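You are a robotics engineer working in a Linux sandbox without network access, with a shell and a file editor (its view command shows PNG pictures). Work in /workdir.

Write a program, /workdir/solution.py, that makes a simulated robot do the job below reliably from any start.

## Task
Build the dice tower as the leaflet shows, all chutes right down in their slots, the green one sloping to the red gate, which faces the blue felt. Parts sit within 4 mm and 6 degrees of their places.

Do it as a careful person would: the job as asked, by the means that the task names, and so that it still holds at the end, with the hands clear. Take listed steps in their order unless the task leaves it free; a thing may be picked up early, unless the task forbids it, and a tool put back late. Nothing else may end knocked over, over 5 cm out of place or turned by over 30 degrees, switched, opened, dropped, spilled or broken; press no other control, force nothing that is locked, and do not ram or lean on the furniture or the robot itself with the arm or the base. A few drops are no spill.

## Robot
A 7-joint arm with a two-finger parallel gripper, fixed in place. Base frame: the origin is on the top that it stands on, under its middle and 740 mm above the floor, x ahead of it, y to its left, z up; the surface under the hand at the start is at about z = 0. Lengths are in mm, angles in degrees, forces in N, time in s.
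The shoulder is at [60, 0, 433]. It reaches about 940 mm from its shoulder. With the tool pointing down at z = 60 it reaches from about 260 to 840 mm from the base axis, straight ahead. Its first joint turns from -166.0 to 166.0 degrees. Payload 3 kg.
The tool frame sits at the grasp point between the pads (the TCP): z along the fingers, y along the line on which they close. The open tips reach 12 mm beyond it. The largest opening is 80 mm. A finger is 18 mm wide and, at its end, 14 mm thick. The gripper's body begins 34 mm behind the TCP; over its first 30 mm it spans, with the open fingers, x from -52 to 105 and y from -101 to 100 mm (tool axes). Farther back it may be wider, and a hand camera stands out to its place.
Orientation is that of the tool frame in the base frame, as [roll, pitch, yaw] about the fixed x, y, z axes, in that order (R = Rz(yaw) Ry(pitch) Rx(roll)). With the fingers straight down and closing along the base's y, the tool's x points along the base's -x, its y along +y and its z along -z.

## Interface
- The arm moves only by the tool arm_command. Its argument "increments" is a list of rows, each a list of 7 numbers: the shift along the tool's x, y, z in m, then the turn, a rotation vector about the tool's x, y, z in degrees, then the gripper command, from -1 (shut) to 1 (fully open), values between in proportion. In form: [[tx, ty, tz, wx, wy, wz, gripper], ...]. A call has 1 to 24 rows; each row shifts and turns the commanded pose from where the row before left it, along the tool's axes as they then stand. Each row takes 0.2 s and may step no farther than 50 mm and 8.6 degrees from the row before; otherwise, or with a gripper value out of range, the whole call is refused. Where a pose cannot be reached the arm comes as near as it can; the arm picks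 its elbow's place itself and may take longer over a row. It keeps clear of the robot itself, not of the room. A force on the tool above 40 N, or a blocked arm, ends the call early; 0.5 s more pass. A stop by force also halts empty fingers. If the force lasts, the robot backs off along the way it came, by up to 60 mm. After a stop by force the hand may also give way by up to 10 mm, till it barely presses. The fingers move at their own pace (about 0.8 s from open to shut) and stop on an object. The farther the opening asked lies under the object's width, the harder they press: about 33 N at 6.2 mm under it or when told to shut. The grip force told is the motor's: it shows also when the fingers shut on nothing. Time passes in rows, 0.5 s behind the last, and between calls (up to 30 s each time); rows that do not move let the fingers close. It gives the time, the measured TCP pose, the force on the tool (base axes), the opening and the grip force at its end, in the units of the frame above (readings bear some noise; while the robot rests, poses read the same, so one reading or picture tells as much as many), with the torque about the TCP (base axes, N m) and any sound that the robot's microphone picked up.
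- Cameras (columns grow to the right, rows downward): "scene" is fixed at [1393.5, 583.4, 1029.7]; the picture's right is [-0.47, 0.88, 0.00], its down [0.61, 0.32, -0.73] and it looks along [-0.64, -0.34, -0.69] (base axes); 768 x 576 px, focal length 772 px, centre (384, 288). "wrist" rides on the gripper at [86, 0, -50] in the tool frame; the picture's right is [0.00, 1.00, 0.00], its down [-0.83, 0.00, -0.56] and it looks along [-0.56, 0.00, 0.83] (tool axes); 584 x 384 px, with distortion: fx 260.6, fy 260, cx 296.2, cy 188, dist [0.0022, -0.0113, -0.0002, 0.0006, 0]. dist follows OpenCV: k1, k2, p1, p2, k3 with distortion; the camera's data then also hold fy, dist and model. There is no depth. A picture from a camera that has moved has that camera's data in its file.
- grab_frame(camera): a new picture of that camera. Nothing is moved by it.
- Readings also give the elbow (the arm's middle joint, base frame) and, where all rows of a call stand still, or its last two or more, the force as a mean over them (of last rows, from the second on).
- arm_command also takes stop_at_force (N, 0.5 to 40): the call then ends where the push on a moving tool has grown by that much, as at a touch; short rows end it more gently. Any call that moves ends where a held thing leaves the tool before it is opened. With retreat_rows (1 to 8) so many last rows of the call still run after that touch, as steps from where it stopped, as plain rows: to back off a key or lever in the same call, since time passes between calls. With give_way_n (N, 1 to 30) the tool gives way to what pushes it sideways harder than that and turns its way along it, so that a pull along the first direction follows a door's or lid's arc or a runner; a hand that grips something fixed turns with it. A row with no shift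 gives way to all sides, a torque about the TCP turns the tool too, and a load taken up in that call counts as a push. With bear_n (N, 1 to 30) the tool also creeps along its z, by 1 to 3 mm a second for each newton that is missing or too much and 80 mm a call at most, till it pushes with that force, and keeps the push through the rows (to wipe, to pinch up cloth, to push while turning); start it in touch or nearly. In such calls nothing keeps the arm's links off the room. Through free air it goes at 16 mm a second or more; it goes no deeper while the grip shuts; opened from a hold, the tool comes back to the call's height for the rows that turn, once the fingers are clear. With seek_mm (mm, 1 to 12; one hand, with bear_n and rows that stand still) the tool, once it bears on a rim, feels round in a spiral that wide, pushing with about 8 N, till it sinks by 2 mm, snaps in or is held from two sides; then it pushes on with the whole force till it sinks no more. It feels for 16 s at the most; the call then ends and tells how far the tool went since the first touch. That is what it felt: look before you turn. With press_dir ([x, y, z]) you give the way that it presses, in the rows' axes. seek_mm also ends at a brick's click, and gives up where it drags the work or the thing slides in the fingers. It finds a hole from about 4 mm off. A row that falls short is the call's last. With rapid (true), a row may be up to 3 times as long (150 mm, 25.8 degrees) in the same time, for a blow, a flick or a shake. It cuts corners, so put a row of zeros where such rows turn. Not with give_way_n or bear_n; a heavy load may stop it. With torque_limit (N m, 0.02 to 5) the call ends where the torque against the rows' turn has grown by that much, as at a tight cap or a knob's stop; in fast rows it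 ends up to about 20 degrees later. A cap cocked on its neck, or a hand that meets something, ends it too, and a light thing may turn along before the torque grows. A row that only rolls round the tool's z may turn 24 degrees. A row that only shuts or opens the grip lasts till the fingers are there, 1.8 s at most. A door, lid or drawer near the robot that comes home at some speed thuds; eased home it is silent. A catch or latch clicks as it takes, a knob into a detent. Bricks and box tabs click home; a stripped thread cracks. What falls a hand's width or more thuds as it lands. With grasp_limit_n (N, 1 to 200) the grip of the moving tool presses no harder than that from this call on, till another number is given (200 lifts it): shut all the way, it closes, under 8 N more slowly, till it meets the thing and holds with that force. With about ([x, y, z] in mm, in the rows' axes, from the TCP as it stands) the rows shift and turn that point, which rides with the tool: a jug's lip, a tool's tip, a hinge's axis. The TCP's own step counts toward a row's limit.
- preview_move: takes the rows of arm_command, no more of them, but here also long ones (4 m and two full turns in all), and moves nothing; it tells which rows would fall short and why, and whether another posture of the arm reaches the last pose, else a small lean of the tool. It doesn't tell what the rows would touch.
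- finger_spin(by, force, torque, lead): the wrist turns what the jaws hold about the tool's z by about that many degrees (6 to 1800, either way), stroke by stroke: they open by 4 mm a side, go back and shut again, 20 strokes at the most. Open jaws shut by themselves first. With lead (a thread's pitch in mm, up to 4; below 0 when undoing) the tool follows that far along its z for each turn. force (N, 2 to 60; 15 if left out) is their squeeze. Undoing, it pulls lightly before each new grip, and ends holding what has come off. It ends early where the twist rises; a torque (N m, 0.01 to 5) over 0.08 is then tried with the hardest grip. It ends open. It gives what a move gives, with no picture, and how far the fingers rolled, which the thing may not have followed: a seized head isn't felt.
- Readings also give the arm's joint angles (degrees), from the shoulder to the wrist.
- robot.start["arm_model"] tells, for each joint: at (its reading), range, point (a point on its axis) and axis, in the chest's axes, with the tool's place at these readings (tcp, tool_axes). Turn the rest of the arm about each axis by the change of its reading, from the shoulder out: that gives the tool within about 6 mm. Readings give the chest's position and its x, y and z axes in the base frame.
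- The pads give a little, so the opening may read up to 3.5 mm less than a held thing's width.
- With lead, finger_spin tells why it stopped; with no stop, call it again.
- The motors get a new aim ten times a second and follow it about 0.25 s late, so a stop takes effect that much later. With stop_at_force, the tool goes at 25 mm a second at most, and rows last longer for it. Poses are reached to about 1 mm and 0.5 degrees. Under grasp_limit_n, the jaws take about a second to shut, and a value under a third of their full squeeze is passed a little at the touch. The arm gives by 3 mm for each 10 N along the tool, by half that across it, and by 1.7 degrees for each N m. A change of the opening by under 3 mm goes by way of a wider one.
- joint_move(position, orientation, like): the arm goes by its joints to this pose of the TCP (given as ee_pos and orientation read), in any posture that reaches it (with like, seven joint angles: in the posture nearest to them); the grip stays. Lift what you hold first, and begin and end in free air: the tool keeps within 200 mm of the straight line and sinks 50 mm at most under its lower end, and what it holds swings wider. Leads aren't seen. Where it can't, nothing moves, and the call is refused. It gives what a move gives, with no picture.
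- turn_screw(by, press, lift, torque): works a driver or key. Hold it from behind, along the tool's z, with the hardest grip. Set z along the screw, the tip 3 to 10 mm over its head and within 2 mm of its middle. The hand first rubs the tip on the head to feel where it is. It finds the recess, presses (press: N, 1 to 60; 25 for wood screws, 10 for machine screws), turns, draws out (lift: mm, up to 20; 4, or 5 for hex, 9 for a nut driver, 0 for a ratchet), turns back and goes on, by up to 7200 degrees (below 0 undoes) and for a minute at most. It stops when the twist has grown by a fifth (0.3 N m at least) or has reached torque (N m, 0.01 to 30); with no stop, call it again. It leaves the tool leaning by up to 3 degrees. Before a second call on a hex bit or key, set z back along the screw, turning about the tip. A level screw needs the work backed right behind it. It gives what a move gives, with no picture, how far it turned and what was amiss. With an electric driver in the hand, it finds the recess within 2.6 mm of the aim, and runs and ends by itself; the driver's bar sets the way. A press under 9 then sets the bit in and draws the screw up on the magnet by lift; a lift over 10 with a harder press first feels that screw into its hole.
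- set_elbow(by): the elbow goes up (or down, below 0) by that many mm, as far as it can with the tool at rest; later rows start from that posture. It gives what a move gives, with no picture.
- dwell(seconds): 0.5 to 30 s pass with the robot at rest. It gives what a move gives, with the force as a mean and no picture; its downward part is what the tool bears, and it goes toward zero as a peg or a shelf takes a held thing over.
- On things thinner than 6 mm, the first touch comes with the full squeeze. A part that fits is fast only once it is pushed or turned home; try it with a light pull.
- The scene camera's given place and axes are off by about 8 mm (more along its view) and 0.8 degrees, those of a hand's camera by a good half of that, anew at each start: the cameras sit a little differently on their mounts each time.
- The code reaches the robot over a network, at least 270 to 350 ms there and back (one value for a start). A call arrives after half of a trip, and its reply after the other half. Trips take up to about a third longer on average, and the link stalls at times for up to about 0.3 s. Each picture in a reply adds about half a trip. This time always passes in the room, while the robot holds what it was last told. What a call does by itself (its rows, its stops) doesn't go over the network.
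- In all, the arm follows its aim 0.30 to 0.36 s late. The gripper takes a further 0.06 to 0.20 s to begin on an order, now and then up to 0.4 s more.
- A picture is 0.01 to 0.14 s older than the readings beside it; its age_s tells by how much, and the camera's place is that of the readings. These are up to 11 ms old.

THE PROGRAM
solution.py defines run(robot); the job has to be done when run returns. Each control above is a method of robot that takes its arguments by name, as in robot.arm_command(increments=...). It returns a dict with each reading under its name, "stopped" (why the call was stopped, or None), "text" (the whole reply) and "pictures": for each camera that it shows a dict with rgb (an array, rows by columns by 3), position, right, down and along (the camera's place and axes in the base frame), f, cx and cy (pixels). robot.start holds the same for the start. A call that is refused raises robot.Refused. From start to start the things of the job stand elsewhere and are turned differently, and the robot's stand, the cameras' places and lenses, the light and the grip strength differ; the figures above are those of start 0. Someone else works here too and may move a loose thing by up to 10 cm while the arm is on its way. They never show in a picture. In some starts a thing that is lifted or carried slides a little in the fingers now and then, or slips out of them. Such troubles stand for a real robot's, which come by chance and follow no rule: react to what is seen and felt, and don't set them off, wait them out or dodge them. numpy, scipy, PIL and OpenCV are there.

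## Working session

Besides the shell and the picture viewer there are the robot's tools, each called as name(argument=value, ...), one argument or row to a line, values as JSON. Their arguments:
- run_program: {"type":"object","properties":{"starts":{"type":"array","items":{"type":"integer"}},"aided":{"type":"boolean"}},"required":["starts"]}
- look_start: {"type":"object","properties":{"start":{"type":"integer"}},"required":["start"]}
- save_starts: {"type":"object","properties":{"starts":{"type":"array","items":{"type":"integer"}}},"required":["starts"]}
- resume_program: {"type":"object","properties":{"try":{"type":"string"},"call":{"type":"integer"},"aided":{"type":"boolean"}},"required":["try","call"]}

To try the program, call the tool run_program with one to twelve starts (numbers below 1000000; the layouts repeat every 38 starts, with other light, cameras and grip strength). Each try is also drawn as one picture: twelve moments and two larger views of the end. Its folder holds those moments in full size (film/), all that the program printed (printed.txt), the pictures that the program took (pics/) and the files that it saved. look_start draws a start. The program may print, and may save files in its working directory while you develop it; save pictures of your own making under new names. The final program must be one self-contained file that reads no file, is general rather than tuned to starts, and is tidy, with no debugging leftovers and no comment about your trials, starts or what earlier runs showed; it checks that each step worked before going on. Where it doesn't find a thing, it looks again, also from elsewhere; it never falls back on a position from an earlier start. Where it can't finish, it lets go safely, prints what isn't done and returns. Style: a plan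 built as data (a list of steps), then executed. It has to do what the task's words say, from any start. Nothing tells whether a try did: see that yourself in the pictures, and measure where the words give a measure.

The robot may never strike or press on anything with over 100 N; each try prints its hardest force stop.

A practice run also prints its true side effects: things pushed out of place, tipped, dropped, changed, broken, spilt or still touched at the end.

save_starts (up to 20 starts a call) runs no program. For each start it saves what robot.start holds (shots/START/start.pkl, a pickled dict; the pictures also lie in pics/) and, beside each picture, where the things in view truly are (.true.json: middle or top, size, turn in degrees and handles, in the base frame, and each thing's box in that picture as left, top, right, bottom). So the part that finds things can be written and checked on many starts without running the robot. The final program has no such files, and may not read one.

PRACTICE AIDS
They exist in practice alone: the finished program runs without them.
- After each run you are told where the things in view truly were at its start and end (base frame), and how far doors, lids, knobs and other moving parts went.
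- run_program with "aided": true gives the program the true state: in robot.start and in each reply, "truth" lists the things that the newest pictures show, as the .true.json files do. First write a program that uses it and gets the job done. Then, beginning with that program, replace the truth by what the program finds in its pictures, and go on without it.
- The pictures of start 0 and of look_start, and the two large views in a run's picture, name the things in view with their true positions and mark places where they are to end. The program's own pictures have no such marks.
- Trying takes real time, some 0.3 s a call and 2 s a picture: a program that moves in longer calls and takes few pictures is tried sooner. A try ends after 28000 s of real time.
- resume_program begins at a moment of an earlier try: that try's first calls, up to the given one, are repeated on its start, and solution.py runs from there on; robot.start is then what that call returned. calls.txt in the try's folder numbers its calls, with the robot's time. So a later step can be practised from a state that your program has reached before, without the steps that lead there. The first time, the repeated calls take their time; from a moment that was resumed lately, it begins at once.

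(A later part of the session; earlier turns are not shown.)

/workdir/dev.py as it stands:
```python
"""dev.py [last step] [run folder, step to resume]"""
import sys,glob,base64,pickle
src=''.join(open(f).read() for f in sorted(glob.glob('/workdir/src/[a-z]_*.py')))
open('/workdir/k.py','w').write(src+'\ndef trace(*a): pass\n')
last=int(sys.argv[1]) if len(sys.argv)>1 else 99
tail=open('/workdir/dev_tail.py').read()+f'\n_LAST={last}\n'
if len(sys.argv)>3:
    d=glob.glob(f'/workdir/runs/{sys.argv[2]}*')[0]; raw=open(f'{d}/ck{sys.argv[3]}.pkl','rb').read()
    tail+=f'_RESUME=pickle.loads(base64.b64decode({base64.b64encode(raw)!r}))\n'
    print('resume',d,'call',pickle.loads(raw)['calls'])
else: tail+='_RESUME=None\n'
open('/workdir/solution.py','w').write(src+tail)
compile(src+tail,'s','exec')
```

```bash
cd /workdir; cut -c1-230 runs/008*/trace.txt
```

```text
[1] ==== step 0 find the kit t 1.30 cpu 2.23
[1] pic 1 scene
[4] pic 2 scene
[4] spot leaflet 0.88
[4] spot base 0.96
[4] spot chute tray 0.93
[4] spot wall tray 1.00
[5] ==== step 1 measure the camera's mount t 13.40 cpu 8.72
[8] pic 3 wrist
[8] spot base 0.99
[8]   fit 1 base  pics [3] q 0.77 n 179 [-1.55 -0.44  0.   -0.   -0.   -0.05] [0.23 0.18 0.   0.   0.   0.17]
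[11] pic 4 wrist
[15] pic 5 wrist
[18] pic 6 wrist
[21] pic 7 wrist
[21]   fit 2 base  pics [4] q 0.71 n 293 [-1.43 -1.09  6.84 -0.05 -0.31 -0.32] [0.07 0.09 0.13 0.22 0.12 0.06]
[21]   fit 3 base  pics [5] q 0.76 n 308 [-3.62 -3.34  4.82  0.01  0.34 -0.17] [0.09 0.11 0.16 0.22 0.09 0.07]
[21]   fit 4 base  pics [6] q 0.74 n 232 [ 4.62 -1.29  4.86 -0.17 -0.14  0.15] [0.16 0.09 0.2  0.26 0.13 0.08]
[21]   fit 5 base  pics [7] q 0.72 n 297 [ 2.97  2.39  4.24  0.21 -0.32 -0.27] [0.08 0.13 0.11 0.13 0.1  0.1 ]
[21]   fit 6 base  pics [4] q 0.69 n 296 [-0.  0.  0. -0. -0. -0.] [0. 0. 0. 0. 0. 0.]
[21]   fit 7 base  pics [5] q 0.76 n 309 [0. 0. 0. 0. 0. 0.] [0. 0. 0. 0. 0. 0.]
[21]   fit 8 base  pics [6] q 0.72 n 236 [ 0. -0. -0.  0. -0.  0.] [0. 0. 0. 0. 0. 0.]
[21]   fit 9 base  pics [7] q 0.73 n 297 [ 0. -0.  0.  0.  0. -0.] [0. 0. 0. 0. 0. 0.]
[21] calibrate [0.69 0.76 0.72 0.73] [ 2.8  -0.85  6.76 -0.53 -0.13 -0.14]
[27] pic 8 wrist
[27] spot chute tray 0.96
[27]   fit 10 chute tray  pics [8] q 0.64 n 197 [ 3.88  0.73 -0.    0.   -0.   -1.2 ] [0.24 0.26 0.   0.   0.   0.15]
[31] pic 9 wrist
[31] spot leaflet 0.78
[31]   fit 11 leaflet  pics [9] q 0.50 n 106 [-0.21  7.15 -0.   -0.    0.    1.39] [0.57 0.28 0.   0.   0.   0.13]
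[34] pic 10 wrist
[34] spot wall tray 0.95
[34]   fit 12 wall tray  pics [10] q 0.75 n 146 [-4.19 -1.55  0.    0.   -0.    0.46] [0.2  0.23 0.   0.   0.   0.12]
[35] ==== step 2 stand the first side wall t 77.20 cpu 26.00
[39] pic 11 wrist
[39]   fit 13 first side wall  pics [11] q 0.78 n 247 [-1.01  1.47 -0.03 -0.03 -0.01  2.44] [0.17 0.24 0.09 0.11 0.08 0.25]
[39]   fit 14 first side wall  pics [11] q 0.57 n 249 [ 0.81 -1.77 -0.02  0.02  0.01  2.22] [0.25 0.38 0.1  0.13 0.08 0.32]
[39] grip first side wall [  0.   0. 164.   0.  -0. 180.] [0.67 1.00] [ 71.87  56.29 -88.4  156.32  76.4   58.82  47.  ]
[43] pic 12 wrist
[43]   fit 15 first side wall  pics [12] q 0.71 n 148 [-0.04 -0.28  0.   -0.01 -0.   -1.43] [0.32 0.23 0.1  0.07 0.09 0.28]
[43]   fit 16 first side wall  pics [11 12] q 0.69 n 395 [-0.08 -0.38  0.02  0.09 -0.01 -0.74] [0.16 0.16 0.08 0.06 0.07 0.19]
[49] closed 4.50 29.90 [ 0.1 -0.1  0.4]
[50] pic 13 wrist
[50] in hand [-0.1   0.22 -0.68 -0.03  0.17 -0.43]
[50]   fit 17 first side wall held pics [13] q 0.70 n 121 [-0.56  0.15 -2.13  0.2  -0.   -0.33] [1.24 0.13 1.56 0.09 0.45 0.15]
[52] lifted None 4.50 [ 0.2 -0.8 -0.3]
[53] pic 14 wrist
[53]   fit 18 first side wall held pics [14] q 0.82 n 121 [ 0.83  0.2  -0.19 -0.04  0.34 -0.2 ] [1.03 0.12 1.29 0.08 0.42 0.14]
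[57] pic 15 wrist
[57]   fit 19 base  pics [15] q 0.80 n 153 [-0.33  0.43  0.   -0.   -0.   -0.14] [0.15 0.13 0.   0.   0.   0.17]
[57]   fit 20 first side wall held pics [15] q 0.78 n 126 [ 0.57  0.12 -1.36  0.21  1.86 -0.05] [1.28 0.14 1.77 0.09 0.83 0.15]
[59] pic 16 wrist
[59]   fit 21 base  pics [16] q 0.81 n 153 [-0.05  0.06  0.   -0.   -0.    0.47] [0.14 0.12 0.   0.   0.   0.15]
[59]   fit 22 first side wall held pics [16] q 0.80 n 130 [ 1.38  0.05 -2.14  0.28  4.04  0.05] [1.16 0.13 1.55 0.08 0.58 0.14]
[59] above [-0.24 -0.11 -0.  ] [  0.17  -0.02 -24.09]
[62] down None [ 0.2   0.31  0.69  0.2  -0.07 -0.39] [ 0.6 -0.6  3.9] [0.04 0.02 0.05]
[63] pic 17 wrist
[66] pic 18 wrist
[66]   fit 23 base  pics [18] q 0.81 n 152 [ 0.2   0.08  0.   -0.    0.   -0.03] [0.15 0.12 0.   0.   0.   0.16]
[66]   fit 24 first side wall  pics [18] q 0.74 n 177 [ 0.   -0.17 -0.    0.01 -0.03 -0.39] [0.26 0.14 0.29 0.06 0.13 0.14]
[67] ==== step 3 stand the second side wall t 146.30 cpu 36.71
[70] pic 19 wrist
[70]   fit 25 second side wall  pics [19] q 0.48 n 222 [ 0.31  0.85 -0.02  0.05 -0.    0.93] [0.18 0.37 0.09 0.15 0.08 0.76]
[70]   fit 26 second side wall  pics [19] q 0.74 n 220 [-0.3  -0.33 -0.01  0.01 -0.01  2.1 ] [0.17 0.32 0.09 0.14 0.08 0.62]
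[70] grip second side wall [  0.     0.   160.   -61.56   0.   169.14] [0.61 1.00] [ 73.78 -52.92 -90.02 157.62 -77.85  95.95  -5.  ]
[74] pic 20 wrist
[74]   fit 27 second side wall  pics [20] q 0.61 n 42 [-0.19  0.06  0.   -0.01 -0.01 -0.55] [0.34 0.46 0.1  0.15 0.09 0.37]
[74]   fit 28 second side wall  pics [19 20] q 0.71 n 327 [ 0.05 -0.28  0.02 -0.16 -0.   -0.43] [0.16 0.22 0.08 0.08 0.07 0.26]
[80] closed 4.50 30.30 [-0.4  0.  -0.3]
[81] pic 21 wrist
[81] in hand [ 0.72  0.42  1.45  0.17 -0.25 -0.18]
[81]   fit 29 second side wall held pics [21] q 0.92 n 44 [-0.89 -0.18  3.06 -0.22 -0.69 -0.1 ] [0.56 0.17 2.54 0.1  0.39 0.24]
[83] lifted None 4.50 [-0.4  0.6 -0.3]
[84] pic 22 wrist
[84]   fit 30 second side wall held pics [22] q 0.90 n 39 [-0.68 -0.14  2.99 -0.22  0.01 -0.08] [0.5  0.18 2.78 0.1  0.37 0.26]
[88] pic 23 wrist
[88]   fit 31 base  pics [23] q 0.67 n 143 [-0.59 -1.09  0.   -0.   -0.   -0.06] [0.2  0.23 0.   0.   0.   0.15]
[88]   fit 32 second side wall held pics [23] q 0.75 n 42 [ 1.88 -0.52 -1.92 -0.27  1.14 -0.05] [0.6  0.16 2.89 0.11 0.39 0.25]
[90] pic 24 wrist
[90]   fit 33 base  pics [24] q 0.68 n 152 [ 0.27  0.   -0.   -0.    0.    0.02] [0.16 0.21 0.   0.   0.   0.14]
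[90]   fit 34 second side wall held pics [24] q 0.83 n 39 [ 0.42 -0.06  2.16 -0.19  0.5  -0.  ] [0.51 0.17 2.67 0.11 0.36 0.25]
[90] above [-0.77 -0.38 -0.  ] [ -0.87   0.07 -23.66]
[93] down None [ 0.17  0.62  0.76 -0.   -0.15 -0.03] [-1.4  1.6  5.1] [ 0.06  0.15 -0.01]
[94] pic 25 wrist
[97] pic 26 wrist
[97]   fit 35 base  pics [26] q 0.68 n 155 [-0.01 -0.37 -0.   -0.    0.    0.22] [0.18 0.21 0.   0.   0.   0.15]
[97]   fit 36 second side wall  pics [26] q 0.67 n 120 [-0.07  0.08  0.01 -0.43 -0.11 -0.54] [0.28 0.2  0.29 0.08 0.14 0.22]
[98] ==== step 4 slide in the green chute t 214.80 cpu 49.17
[103] pic 27 wrist
[103]   fit 37 green chute  pics [27] q 0.61 n 136 [-1.83 -0.28 -0.   -0.03 -0.    0.55] [0.22 0.23 0.1  0.18 0.1  0.21]
[103] grip green chute [ 0.  0. 60.  0. -0.  0.] [0.89 1.00] [   6.01   24.38  -20.79  150.72 -126.54  -10.49   63.  ]
[107] pic 28 wrist
[107]   fit 38 green chute  pics [28] q 0.78 n 112 [ 0.52  0.88 -0.   -0.02  0.01 -0.28] [0.5  0.2  0.1  0.17 0.1  0.13]
[107]   fit 39 green chute  pics [27 28] q 0.64 n 248 [ 1.35  1.04  0.04  0.03 -0.01 -0.06] [0.17 0.17 0.08 0.15 0.09 0.11]
[112] closed 4.40 30.10 [ 1.2  0.  -0.6]
[113] pic 29 wrist
[113] in hand [ 0.19 -0.37 -0.17 -0.02  0.03 -0.  ]
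[113]   fit 40 green chute held pics [29] q 0.67 n 79 [ 0.39 -0.07 -1.37 -0.2   2.65  0.05] [1.   0.13 1.12 0.16 0.6  0.12]
[115] lifted None 4.40 [-0.3  0.2 -0.2]
[116] pic 30 wrist
[116]   fit 41 green chute held pics [30] q 0.74 n 73 [ 0.95 -0.09  1.01 -0.02 -1.62  0.13] [1.14 0.14 1.45 0.15 0.68 0.15]
[116] slide 1.00 [-56.17  68.03  56.62  90.79 -18.43  74.85 -29.  ]
[121] pic 31 wrist
[121]   fit 42 green chute held pics [31] q 0.73 n 76 [ 0.94 -0.15  0.35  0.   -1.85  0.06] [1.18 0.14 1.66 0.16 0.68 0.17]
[121]   fit 43 first side wall  pics [31] q 0.78 n 216 [ 0.4   1.49 -0.03 -0.04 -0.04 -0.58] [0.24 0.18 0.09 0.08 0.09 0.13]
[121]   fit 44 second side wall  pics [31] q 0.77 n 229 [ 0.02  1.09 -0.09  0.13 -0.04 -0.78] [0.28 0.29 0.08 0.13 0.09 0.21]
[121] at 125.89 [ 0.35 -0.12 -0.44 -0.2   0.12 -0.05] [0.6 0.1 0.6] None [[ 0.41 32.12 -0.03 -0.02 -0.07 -0.97] [ -0.04 -29.63  -0.09  -0.3   -0.16  -1.32]]
[124] pic 32 wrist
[124]   fit 45 green chute held pics [32] q 0.85 n 73 [-0.04 -0.06  1.71  0.04 -2.14 -0.02] [0.99 0.13 1.29 0.14 0.62 0.14]
[124]   fit 46 first side wall  pics [32] q 0.77 n 241 [ 0.39 -0.39 -0.16 -0.   -0.01 -0.16] [0.19 0.16 0.05 0.07 0.09 0.11]
[124]   fit 47 second side wall  pics [32] q 0.73 n 235 [ 0.22 -0.23 -0.05  0.05  0.01 -0.56] [0.25 0.32 0.07 0.14 0.09 0.21]
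[124] at 80.89 [ 0.05  0.32  0.48 -0.18  0.12 -0.04] [-0.4 -0.1 -0.2] None [[ 0.8  31.72 -0.2  -0.03 -0.08 -1.13] [  0.18 -29.86  -0.13  -0.24  -0.16  -1.88]]
[128] pic 33 wrist
[128]   fit 48 green chute held pics [33] q 0.78 n 74 [-0.11  0.    1.66  0.07 -2.04 -0.15] [1.04 0.13 1.36 0.14 0.66 0.15]
[128]   fit 49 first side wall  pics [33] q 0.80 n 183 [ 1.07 -0.45  0.01 -0.03  0.06  0.17] [0.19 0.18 0.09 0.09 0.09 0.13]
[128]   fit 50 second side wall  pics [33] q 0.70 n 65 [ 0.42  0.21 -0.02  0.24 -0.02 -0.36] [0.22 0.48 0.1  0.26 0.1  0.41]
[128] at 38 [-0.37  0.37 -0.5  -0.17  0.11 -0.05] [ 0.5 -0.7  0.2] None [[ 1.86 31.25 -0.18 -0.06 -0.02 -0.96] [  0.6  -29.66  -0.15  -0.01  -0.18  -2.23]]
[132] pic 34 wrist
[132]   fit 51 green chute held pics [34] q 0.71 n 73 [ 0.21 -0.12  1.29 -0.01 -1.83  0.14] [0.95 0.14 1.35 0.17 0.78 0.14]
[132]   fit 52 first side wall  pics [34] q 0.64 n 114 [-0.53 -0.83 -0.   -0.03  0.02 -0.18] [0.16 0.23 0.08 0.12 0.09 0.22]
[132]   fit 53 second side wall  pics [34] q 0.53 n 18 [-0.14 -0.05 -0.   -0.07  0.01 -0.01] [0.19 0.59 0.1  0.32 0.09 0.49]
[132] at 0.50 [-0.6   0.18  0.67 -0.19  0.09 -0.06] [0.8 0.5 0. ] None [[ 1.31 30.43 -0.19 -0.09  0.   -1.15] [  0.46 -29.71  -0.15  -0.08  -0.17  -2.24]]
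[134] pic 35 wrist
[136] pic 36 wrist
[136]   fit 54 green chute  pics [36] q 0.72 n 109 [ 0.27 -0.1  -1.02 -0.63  0.41  0.05] [0.63 0.42 0.73 0.37 0.51 0.18]
```

```bash
cd /workdir && ls && wc -l src/*.py dev.py dev_tail.py show.py && cat src/a_geom.py src/b_kin.py src/c_plan.py
```

```text
cal1.py
cal2.py
col.py
dev.py
dev_tail.py
exp1.py
fit0.py
he13.npy
he24.npy
k.py
lib0.py
mk.sh
mont.py
pics
runs
shots
show.py
solution.py
src
start0
t_spot.py
util.py
v
   92 src/a_geom.py
  107 src/b_kin.py
  117 src/c_plan.py
  142 src/d_kit.py
  367 src/e_vision.py
   61 src/f_hand.py
  426 src/g_build.py
   13 dev.py
   66 dev_tail.py
   39 show.py
 1430 total
"""Builds the dice tower: side walls, three chutes, end walls, crown.

Lengths are in mm, angles in degrees, forces in N. Poses are 4 x 4 matrices in the base frame.
"""
import itertools
from collections import namedtuple

import cv2
import numpy as np
from scipy.optimize import least_squares
from scipy.spatial.transform import Rotation

# ------------------------------------------------------------------------------------ poses

X, Y, Z = np.eye(3)


def shift(x=0.0, y=0.0, z=0.0):
    pose = np.eye(4)
    pose[:3, 3] = x, y, z
    return pose


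def spin(axis, angle):
    """Rotation matrices about a coordinate axis (0, 1 or 2), for any array of angles."""
    angle = np.radians(angle)
    out = np.zeros(np.shape(angle) + (3, 3))
    i, j = (axis + 1) % 3, (axis + 2) % 3
    out[..., axis, axis] = 1
    out[..., i, i] = out[..., j, j] = np.cos(angle)
    out[..., j, i] = np.sin(angle)
    out[..., i, j] = -np.sin(angle)
    return out


def frame(rotation, position=(0, 0, 0)):
    pose = np.eye(4)
    pose[:3, :3], pose[:3, 3] = rotation, position
    return pose


def rx(angle):
    return frame(spin(0, angle))


def ry(angle):
    return frame(spin(1, angle))


def rz(angle):
    return frame(spin(2, angle))


def inv(pose):
    return frame(pose[:3, :3].T, -pose[:3, :3].T @ pose[:3, 3])


def apply(pose, points):
    return np.asarray(points, float) @ pose[:3, :3].T + pose[:3, 3]


def twist(vector):
    """The pose of a shift (first three numbers) and a rotation vector (last three)."""
    return frame(Rotation.from_rotvec(vector[3:], degrees=True).as_matrix(), vector[:3])


def untwist(pose):
    return np.r_[pose[:3, 3], Rotation.from_matrix(pose[:3, :3]).as_rotvec(degrees=True)]


def gap(a, b):
    """Distance and angle between two poses."""
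    d = untwist(inv(a) @ b)
    return np.linalg.norm(d[:3]), np.linalg.norm(d[3:])


def between(a, b, share):
    return a @ twist(untwist(inv(a) @ b) * share)


def heading(vector):
    return np.degrees(np.arctan2(vector[1], vector[0]))


def wrap(angle):
    return (angle + 180) % 360 - 180


def unit(vector):
    return vector / np.maximum(np.linalg.norm(vector, axis=-1, keepdims=True), 1e-9)


# ---------------------------------------------------------------------------------- the arm

SHOULDER = np.array([60.0, 0.0, 433.0])
UPPER_ARM = np.array([82.5, 0.0, 316.0])
FOREARM = np.array([-82.5, 0.0, 384.0])
WRIST_TO_TCP = np.array([-88.0, 0.0, 207.0])
JOINT_AXES = (2, 1, 2, 1, 2, 1, 2)
LOW = np.array([-164.0, -99, -164, 27, -164, -33, -209])
HIGH = np.array([164.0, 99, 164, 174, 164, 179, 119])

# Balls (x, y, z, radius) that cover the links, each in the frame of its link.
UPPER_BALLS = np.array([[0, 0, 130, 66], [10, 0, 210, 66], [82, 55, 316, 62], [82, -55, 316, 62]], float)
ELBOW_BALLS = np.array([[-60, 0, 70, 64], [-82, 0, 140, 60]], float)
FORE_BALLS = np.array([[0, 40, -170, 50], [0, 78, -90, 42], [0, 75, 0, 54], [0, 0, 0, 56]], float)
WRIST_BALLS = np.array([[-88, 0, 35, 48], [-88, 0, -5, 50], [-88, 0, -45, 48], [-44, 0, 0, 50]], float)
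HAND_BALLS = np.array(
    [[0, y, z, r] for y in range(-84, 85, 21) for z, r in ((-53, 19), (-75, 22), (-98, 24))]
    + [[-41, y, z, 13] for y in (-7, 7) for z in (-57, -77)]
    + [[92, 0, -66, 20], [65, 0, -85, 10], [42, 0, -93, 10], [0, 0, -137, 47],
       [-18, -68, -137, 26], [18, -68, -137, 26], [0, 75, -127, 14]], float)


def chain(q):
    """Rotation and origin of the upper arm, forearm, wrist, tool and elbow for joint angles (n, 7)."""
    turns = [spin(axis, q[:, i]) for i, axis in enumerate(JOINT_AXES)]
    upper = turns[0] @ turns[1] @ turns[2]
    fore = upper @ turns[3]
    wrist = fore @ turns[4] @ turns[5]
    elbow_at = SHOULDER + upper @ UPPER_ARM
    wrist_at = elbow_at + fore @ FOREARM
    return ((upper, np.broadcast_to(SHOULDER, elbow_at.shape)), (fore @ turns[4], wrist_at),
            (wrist, wrist_at), (wrist @ turns[6], wrist_at + wrist @ WRIST_TO_TCP), (fore, elbow_at))


def tool_pose(q):
    rotation, position = chain(np.array([q], float))[3]
    return frame(rotation[0], position[0])


def postures(pose, step=4.0):
    """Joint angles (n, 7) that reach a tool pose, sampled along the last joint."""
    q7 = np.arange(LOW[6], HIGH[6], step)
    wrist = pose[:3, :3] @ spin(2, -q7)
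    back = np.einsum("nji,nj->ni", wrist, SHOULDER - pose[:3, 3] + wrist @ WRIST_TO_TCP)
    a, b = np.linalg.norm(UPPER_ARM), np.linalg.norm(FOREARM)
    cosine = ((back ** 2).sum(1) - a * a - b * b) / (2 * a * b)
    bend = np.degrees(np.arctan2(UPPER_ARM[0], UPPER_ARM[2]) - np.arctan2(FOREARM[0], FOREARM[2]))
    q4 = bend + np.degrees(np.arccos(np.clip(cosine, -1, 1)))
    u = -FOREARM - spin(1, -q4) @ UPPER_ARM
    sine = -back[:, 1] / u[:, 0]
    keep = (np.abs(cosine) < 1) & (np.abs(sine) < 1)
    q7, q4, wrist, back, u, sine = (v[keep] for v in (q7, q4, wrist, back, u, sine))
    found = []
    for q5 in (np.degrees(np.arcsin(sine)), wrap(180 - np.degrees(np.arcsin(sine)))):
        q6 = np.degrees(np.arctan2(u[:, 0] * np.cos(np.radians(q5)), u[:, 2]) - np.arctan2(back[:, 0], back[:, 2]))
        q6 = wrap(q6 - 73) + 73
        upper = wrist @ spin(1, -q6) @ spin(2, -q5) @ spin(1, -q4)
        q1 = np.degrees(np.arctan2(upper[:, 1, 2], upper[:, 0, 2]))
        q2 = np.degrees(np.arccos(np.clip(upper[:, 2, 2], -1, 1)))
        q3 = np.degrees(np.arctan2(upper[:, 2, 1], -upper[:, 2, 0]))
        found.append(np.stack([q1, q2, q3, q4, q5, q6, q7], 1))
        found.append(np.stack([wrap(q1 + 180), -q2, wrap(q3 + 180), q4, q5, q6, q7], 1))
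    found = np.concatenate(found)
    return found[joint_room(found) > 0]


def joint_room(q):
    return np.minimum(q - LOW, HIGH - q).min(-1)


def track(q, pose, rounds=6):
    """Moves postures (n, 7) to a nearby tool pose by the least joint motion; also tells which arrive."""
    q = np.array(q, float)
    for _ in range(rounds):
        rotation, at = np.broadcast_to(np.eye(3), (len(q), 3, 3)), np.broadcast_to(SHOULDER, (len(q), 3))
        axes, points = [], []
        for i, axis in enumerate(JOINT_AXES):
            axes.append(rotation[:, :, axis])
            points.append(at)
            rotation = rotation @ spin(axis, q[:, i])
            at = at + rotation @ {2: UPPER_ARM, 3: FOREARM, 5: WRIST_TO_TCP}.get(i, np.zeros(3))
        axes, points = np.stack(axes, 2), np.stack(points, 2)
        jacobian = np.concatenate([np.cross(axes, at[:, :, None] - points, axis=1) / 300, axes], 1)
        miss = np.concatenate([(pose[:3, 3] - at) / 300,
                               Rotation.from_matrix(pose[:3, :3] @ rotation.transpose(0, 2, 1)).as_rotvec()], 1)
        if np.abs(miss).max() < 1e-3:
            break
        gain = np.linalg.solve(jacobian @ jacobian.transpose(0, 2, 1) + 1e-4 * np.eye(6), miss[..., None])
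        q += np.clip(np.degrees((jacobian.transpose(0, 2, 1) @ gain)[..., 0]), -20, 20)
    return q, np.abs(miss).max(1) < 4e-3


def place_balls(link, balls):
    rotation, at = link
    return np.einsum("nij,kj->nki", rotation, balls[:, :3]) + at[:, None]


def box_clearance(centres, radii, boxes):
    """Least distance of balls (n, k, 3) from boxes, each a pose and half sizes."""
    least = np.full(len(centres), 500.0)
    for pose, half in boxes:
        beyond = np.abs((centres - pose[:3, 3]) @ pose[:3, :3]) - half
        distance = np.linalg.norm(np.maximum(beyond, 0), axis=2) + np.minimum(beyond.max(2), 0)
        least = np.minimum(least, (distance - radii).min(1))
    return least


# ------------------------------------------------------------------------- motion planning

TABLE = (shift(0, 0, -500), np.array([3000.0, 3000, 500]))
STAND = [(shift(-30, 45, 50), np.array([175.0, 175, 50])), (shift(-160, 175, 800), np.array([45.0, 45, 800]))]
COLUMN = (shift(45, 0, 250), np.array([85.0, 75, 250]))
NO_LOAD = np.zeros((0, 4))


def finger_balls(opening):
    return np.array([[0, side * (opening / 2 + out), z, radius] for side in (-1, 1)
                     for out, z, radius in ((7, 2, 10), (14, -14, 11), (18, -28, 11))], float)


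def clearance(q, boxes, load=NO_LOAD, hand_credit=0.0):
    """Least room between the surroundings and the arm with its load, for postures (n, 7)."""
    upper, fore, wrist, tool, elbow = chain(q)
    hand = np.concatenate([HAND_BALLS, load])
    arm = np.concatenate([place_balls(upper, UPPER_BALLS), place_balls(elbow, ELBOW_BALLS),
                          place_balls(fore, FORE_BALLS)], 1)
    end = np.concatenate([place_balls(wrist, WRIST_BALLS), place_balls(tool, hand)], 1)
    arm_radii = np.r_[UPPER_BALLS[:, 3], ELBOW_BALLS[:, 3], FORE_BALLS[:, 3]]
    end_radii = np.r_[WRIST_BALLS[:, 3], hand[:, 3] - hand_credit]
    fixed = [TABLE] + STAND
    own = np.linalg.norm(end[:, len(WRIST_BALLS):, None] - arm[:, None, :-2], axis=3)
    behind = np.hypot(*(elbow[1] - SHOULDER)[:, :2].T) * (np.einsum(
        "ni,ni->n", (elbow[1] - SHOULDER)[:, :2], (tool[1] - SHOULDER)[:, :2]) < 0)
    return np.min([box_clearance(arm, arm_radii, boxes + fixed),
                   box_clearance(end, end_radii, boxes + fixed + [COLUMN]),
                   (own - hand[:, 3, None] - arm_radii[:-2]).min((1, 2)) + 15,
                   290 - behind, elbow[1][:, 2] - 330], 0)


def subdivide(path, mm, degrees):
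    """The poses along a path at steps no larger than those given, without the first."""
    out = []
    for a, b in zip(path, path[1:]):
        distance, angle = gap(a, b)
        count = max(1, int(np.ceil(max(distance / mm, angle / degrees))))
        out += [between(a, b, (i + 1) / count) for i in range(count)]
    return out


def rate(q, path, boxes, load=NO_LOAD):
    """How comfortably postures (n, 7) at a path's start get along it: 1 is easy, below 0 is not at all."""
    ease = np.ones(len(q))
    for pose in [path[0]] + subdivide(path, 35, 10):
        live = ease > -0.5
        if not live.any():
            break
        q = q.copy()
        moved, arrived = track(q[live], pose)
        arrived &= np.abs(moved - q[live]).max(1) < 30
        q[live] = moved
        here = np.minimum((joint_room(moved) - 3) / 22, (clearance(moved, boxes, load, 8) - 10) / 20)
        ease[live] = np.minimum(ease[live], np.where(arrived, here, -1))
    return ease


def best_posture(path, boxes, near, load=NO_LOAD, step=4.0):
    """The ease of a path and the posture to begin it in, leaning to postures close to a given one."""
    q = postures(path[0], step)
    if not len(q):
        return -1.0, None
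    ease = rate(q, path, boxes, load)
    best = np.argmax(np.where(ease > 0, ease - np.linalg.norm(q - near, axis=1) / 1200, ease - 1))
    return ease[best], q[best]


def leg_room(starts, ends, boxes, load, count=16):
    """Least clearance on straight joint paths; near its ends a path may be as tight as they are."""
    starts, ends = np.broadcast_arrays(np.atleast_2d(starts), np.atleast_2d(ends))
    share = np.linspace(0, 1, count)
    room = np.concatenate([
        clearance((a[:, None] + (b - a)[:, None] * share[:, None]).reshape(-1, 7), boxes, load).reshape(-1, count)
        for a, b in ((starts[i:i + 40], ends[i:i + 40]) for i in range(0, len(starts), 40))])
    return room


def route(start, goal, boxes, load, margin=30.0):
    """Postures that lead from one posture to another by straight joint paths, or None."""
    wanted = np.minimum(margin, clearance(np.array([start, goal]), boxes, load) - 3)
    rng = np.random.default_rng(0)

    def clear(a, b, need_a, need_b, count):
        share = np.linspace(0, 1, count)
        need = np.minimum(margin, np.minimum(need_a + 150 * share, need_b + 150 * (1 - share)))
        return (leg_room(a, b, boxes, load, count) >= need).all(1)

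    if clear(start, goal, *wanted, 60)[0]:
        return [goal]
    for spread in (12, 25, 40, 60):
        vias = start + (goal - start) * rng.uniform(0, 1, (240, 1)) + rng.normal(0, spread, (240, 7))
        vias = vias[joint_room(vias) > 5]
        vias = vias[clearance(vias, boxes, load) > margin]
        if not len(vias):
            continue
        out, back = vias[clear(start, vias, wanted[0], margin, 14)], vias[clear(vias, goal, margin, wanted[1], 14)]
        pairs = sorted(itertools.product(out, back), key=lambda p: sum(
            np.linalg.norm(d) for d in (p[0] - start, 1.3 * (p[1] - p[0]), goal - p[1])))
        for a, b in pairs[:40]:
            if (clear(start, a, wanted[0], margin, 50)[0] and clear(a, b, margin, margin, 50)[0]
                    and clear(b, goal, margin, wanted[1], 50)[0]):
                return [a, goal] if np.array_equal(a, b) else [a, b, goal]
    return None


def short_legs(start, goal):
    """Splits a straight joint path till the tool stays close to a straight line on each piece."""
    share = np.linspace(0, 1, 15)[:, None]
    at = chain(start + (goal - start) * share)[3][1]
    bow = np.linalg.norm(at - at[0] - (at[-1] - at[0]) * share, axis=1).max()
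    if bow < 130 and at[:, 2].min() > min(at[0, 2], at[-1, 2]) - 25:
        return [goal]
    middle = (start + goal) / 2
    return short_legs(start, middle) + short_legs(middle, goal)
```

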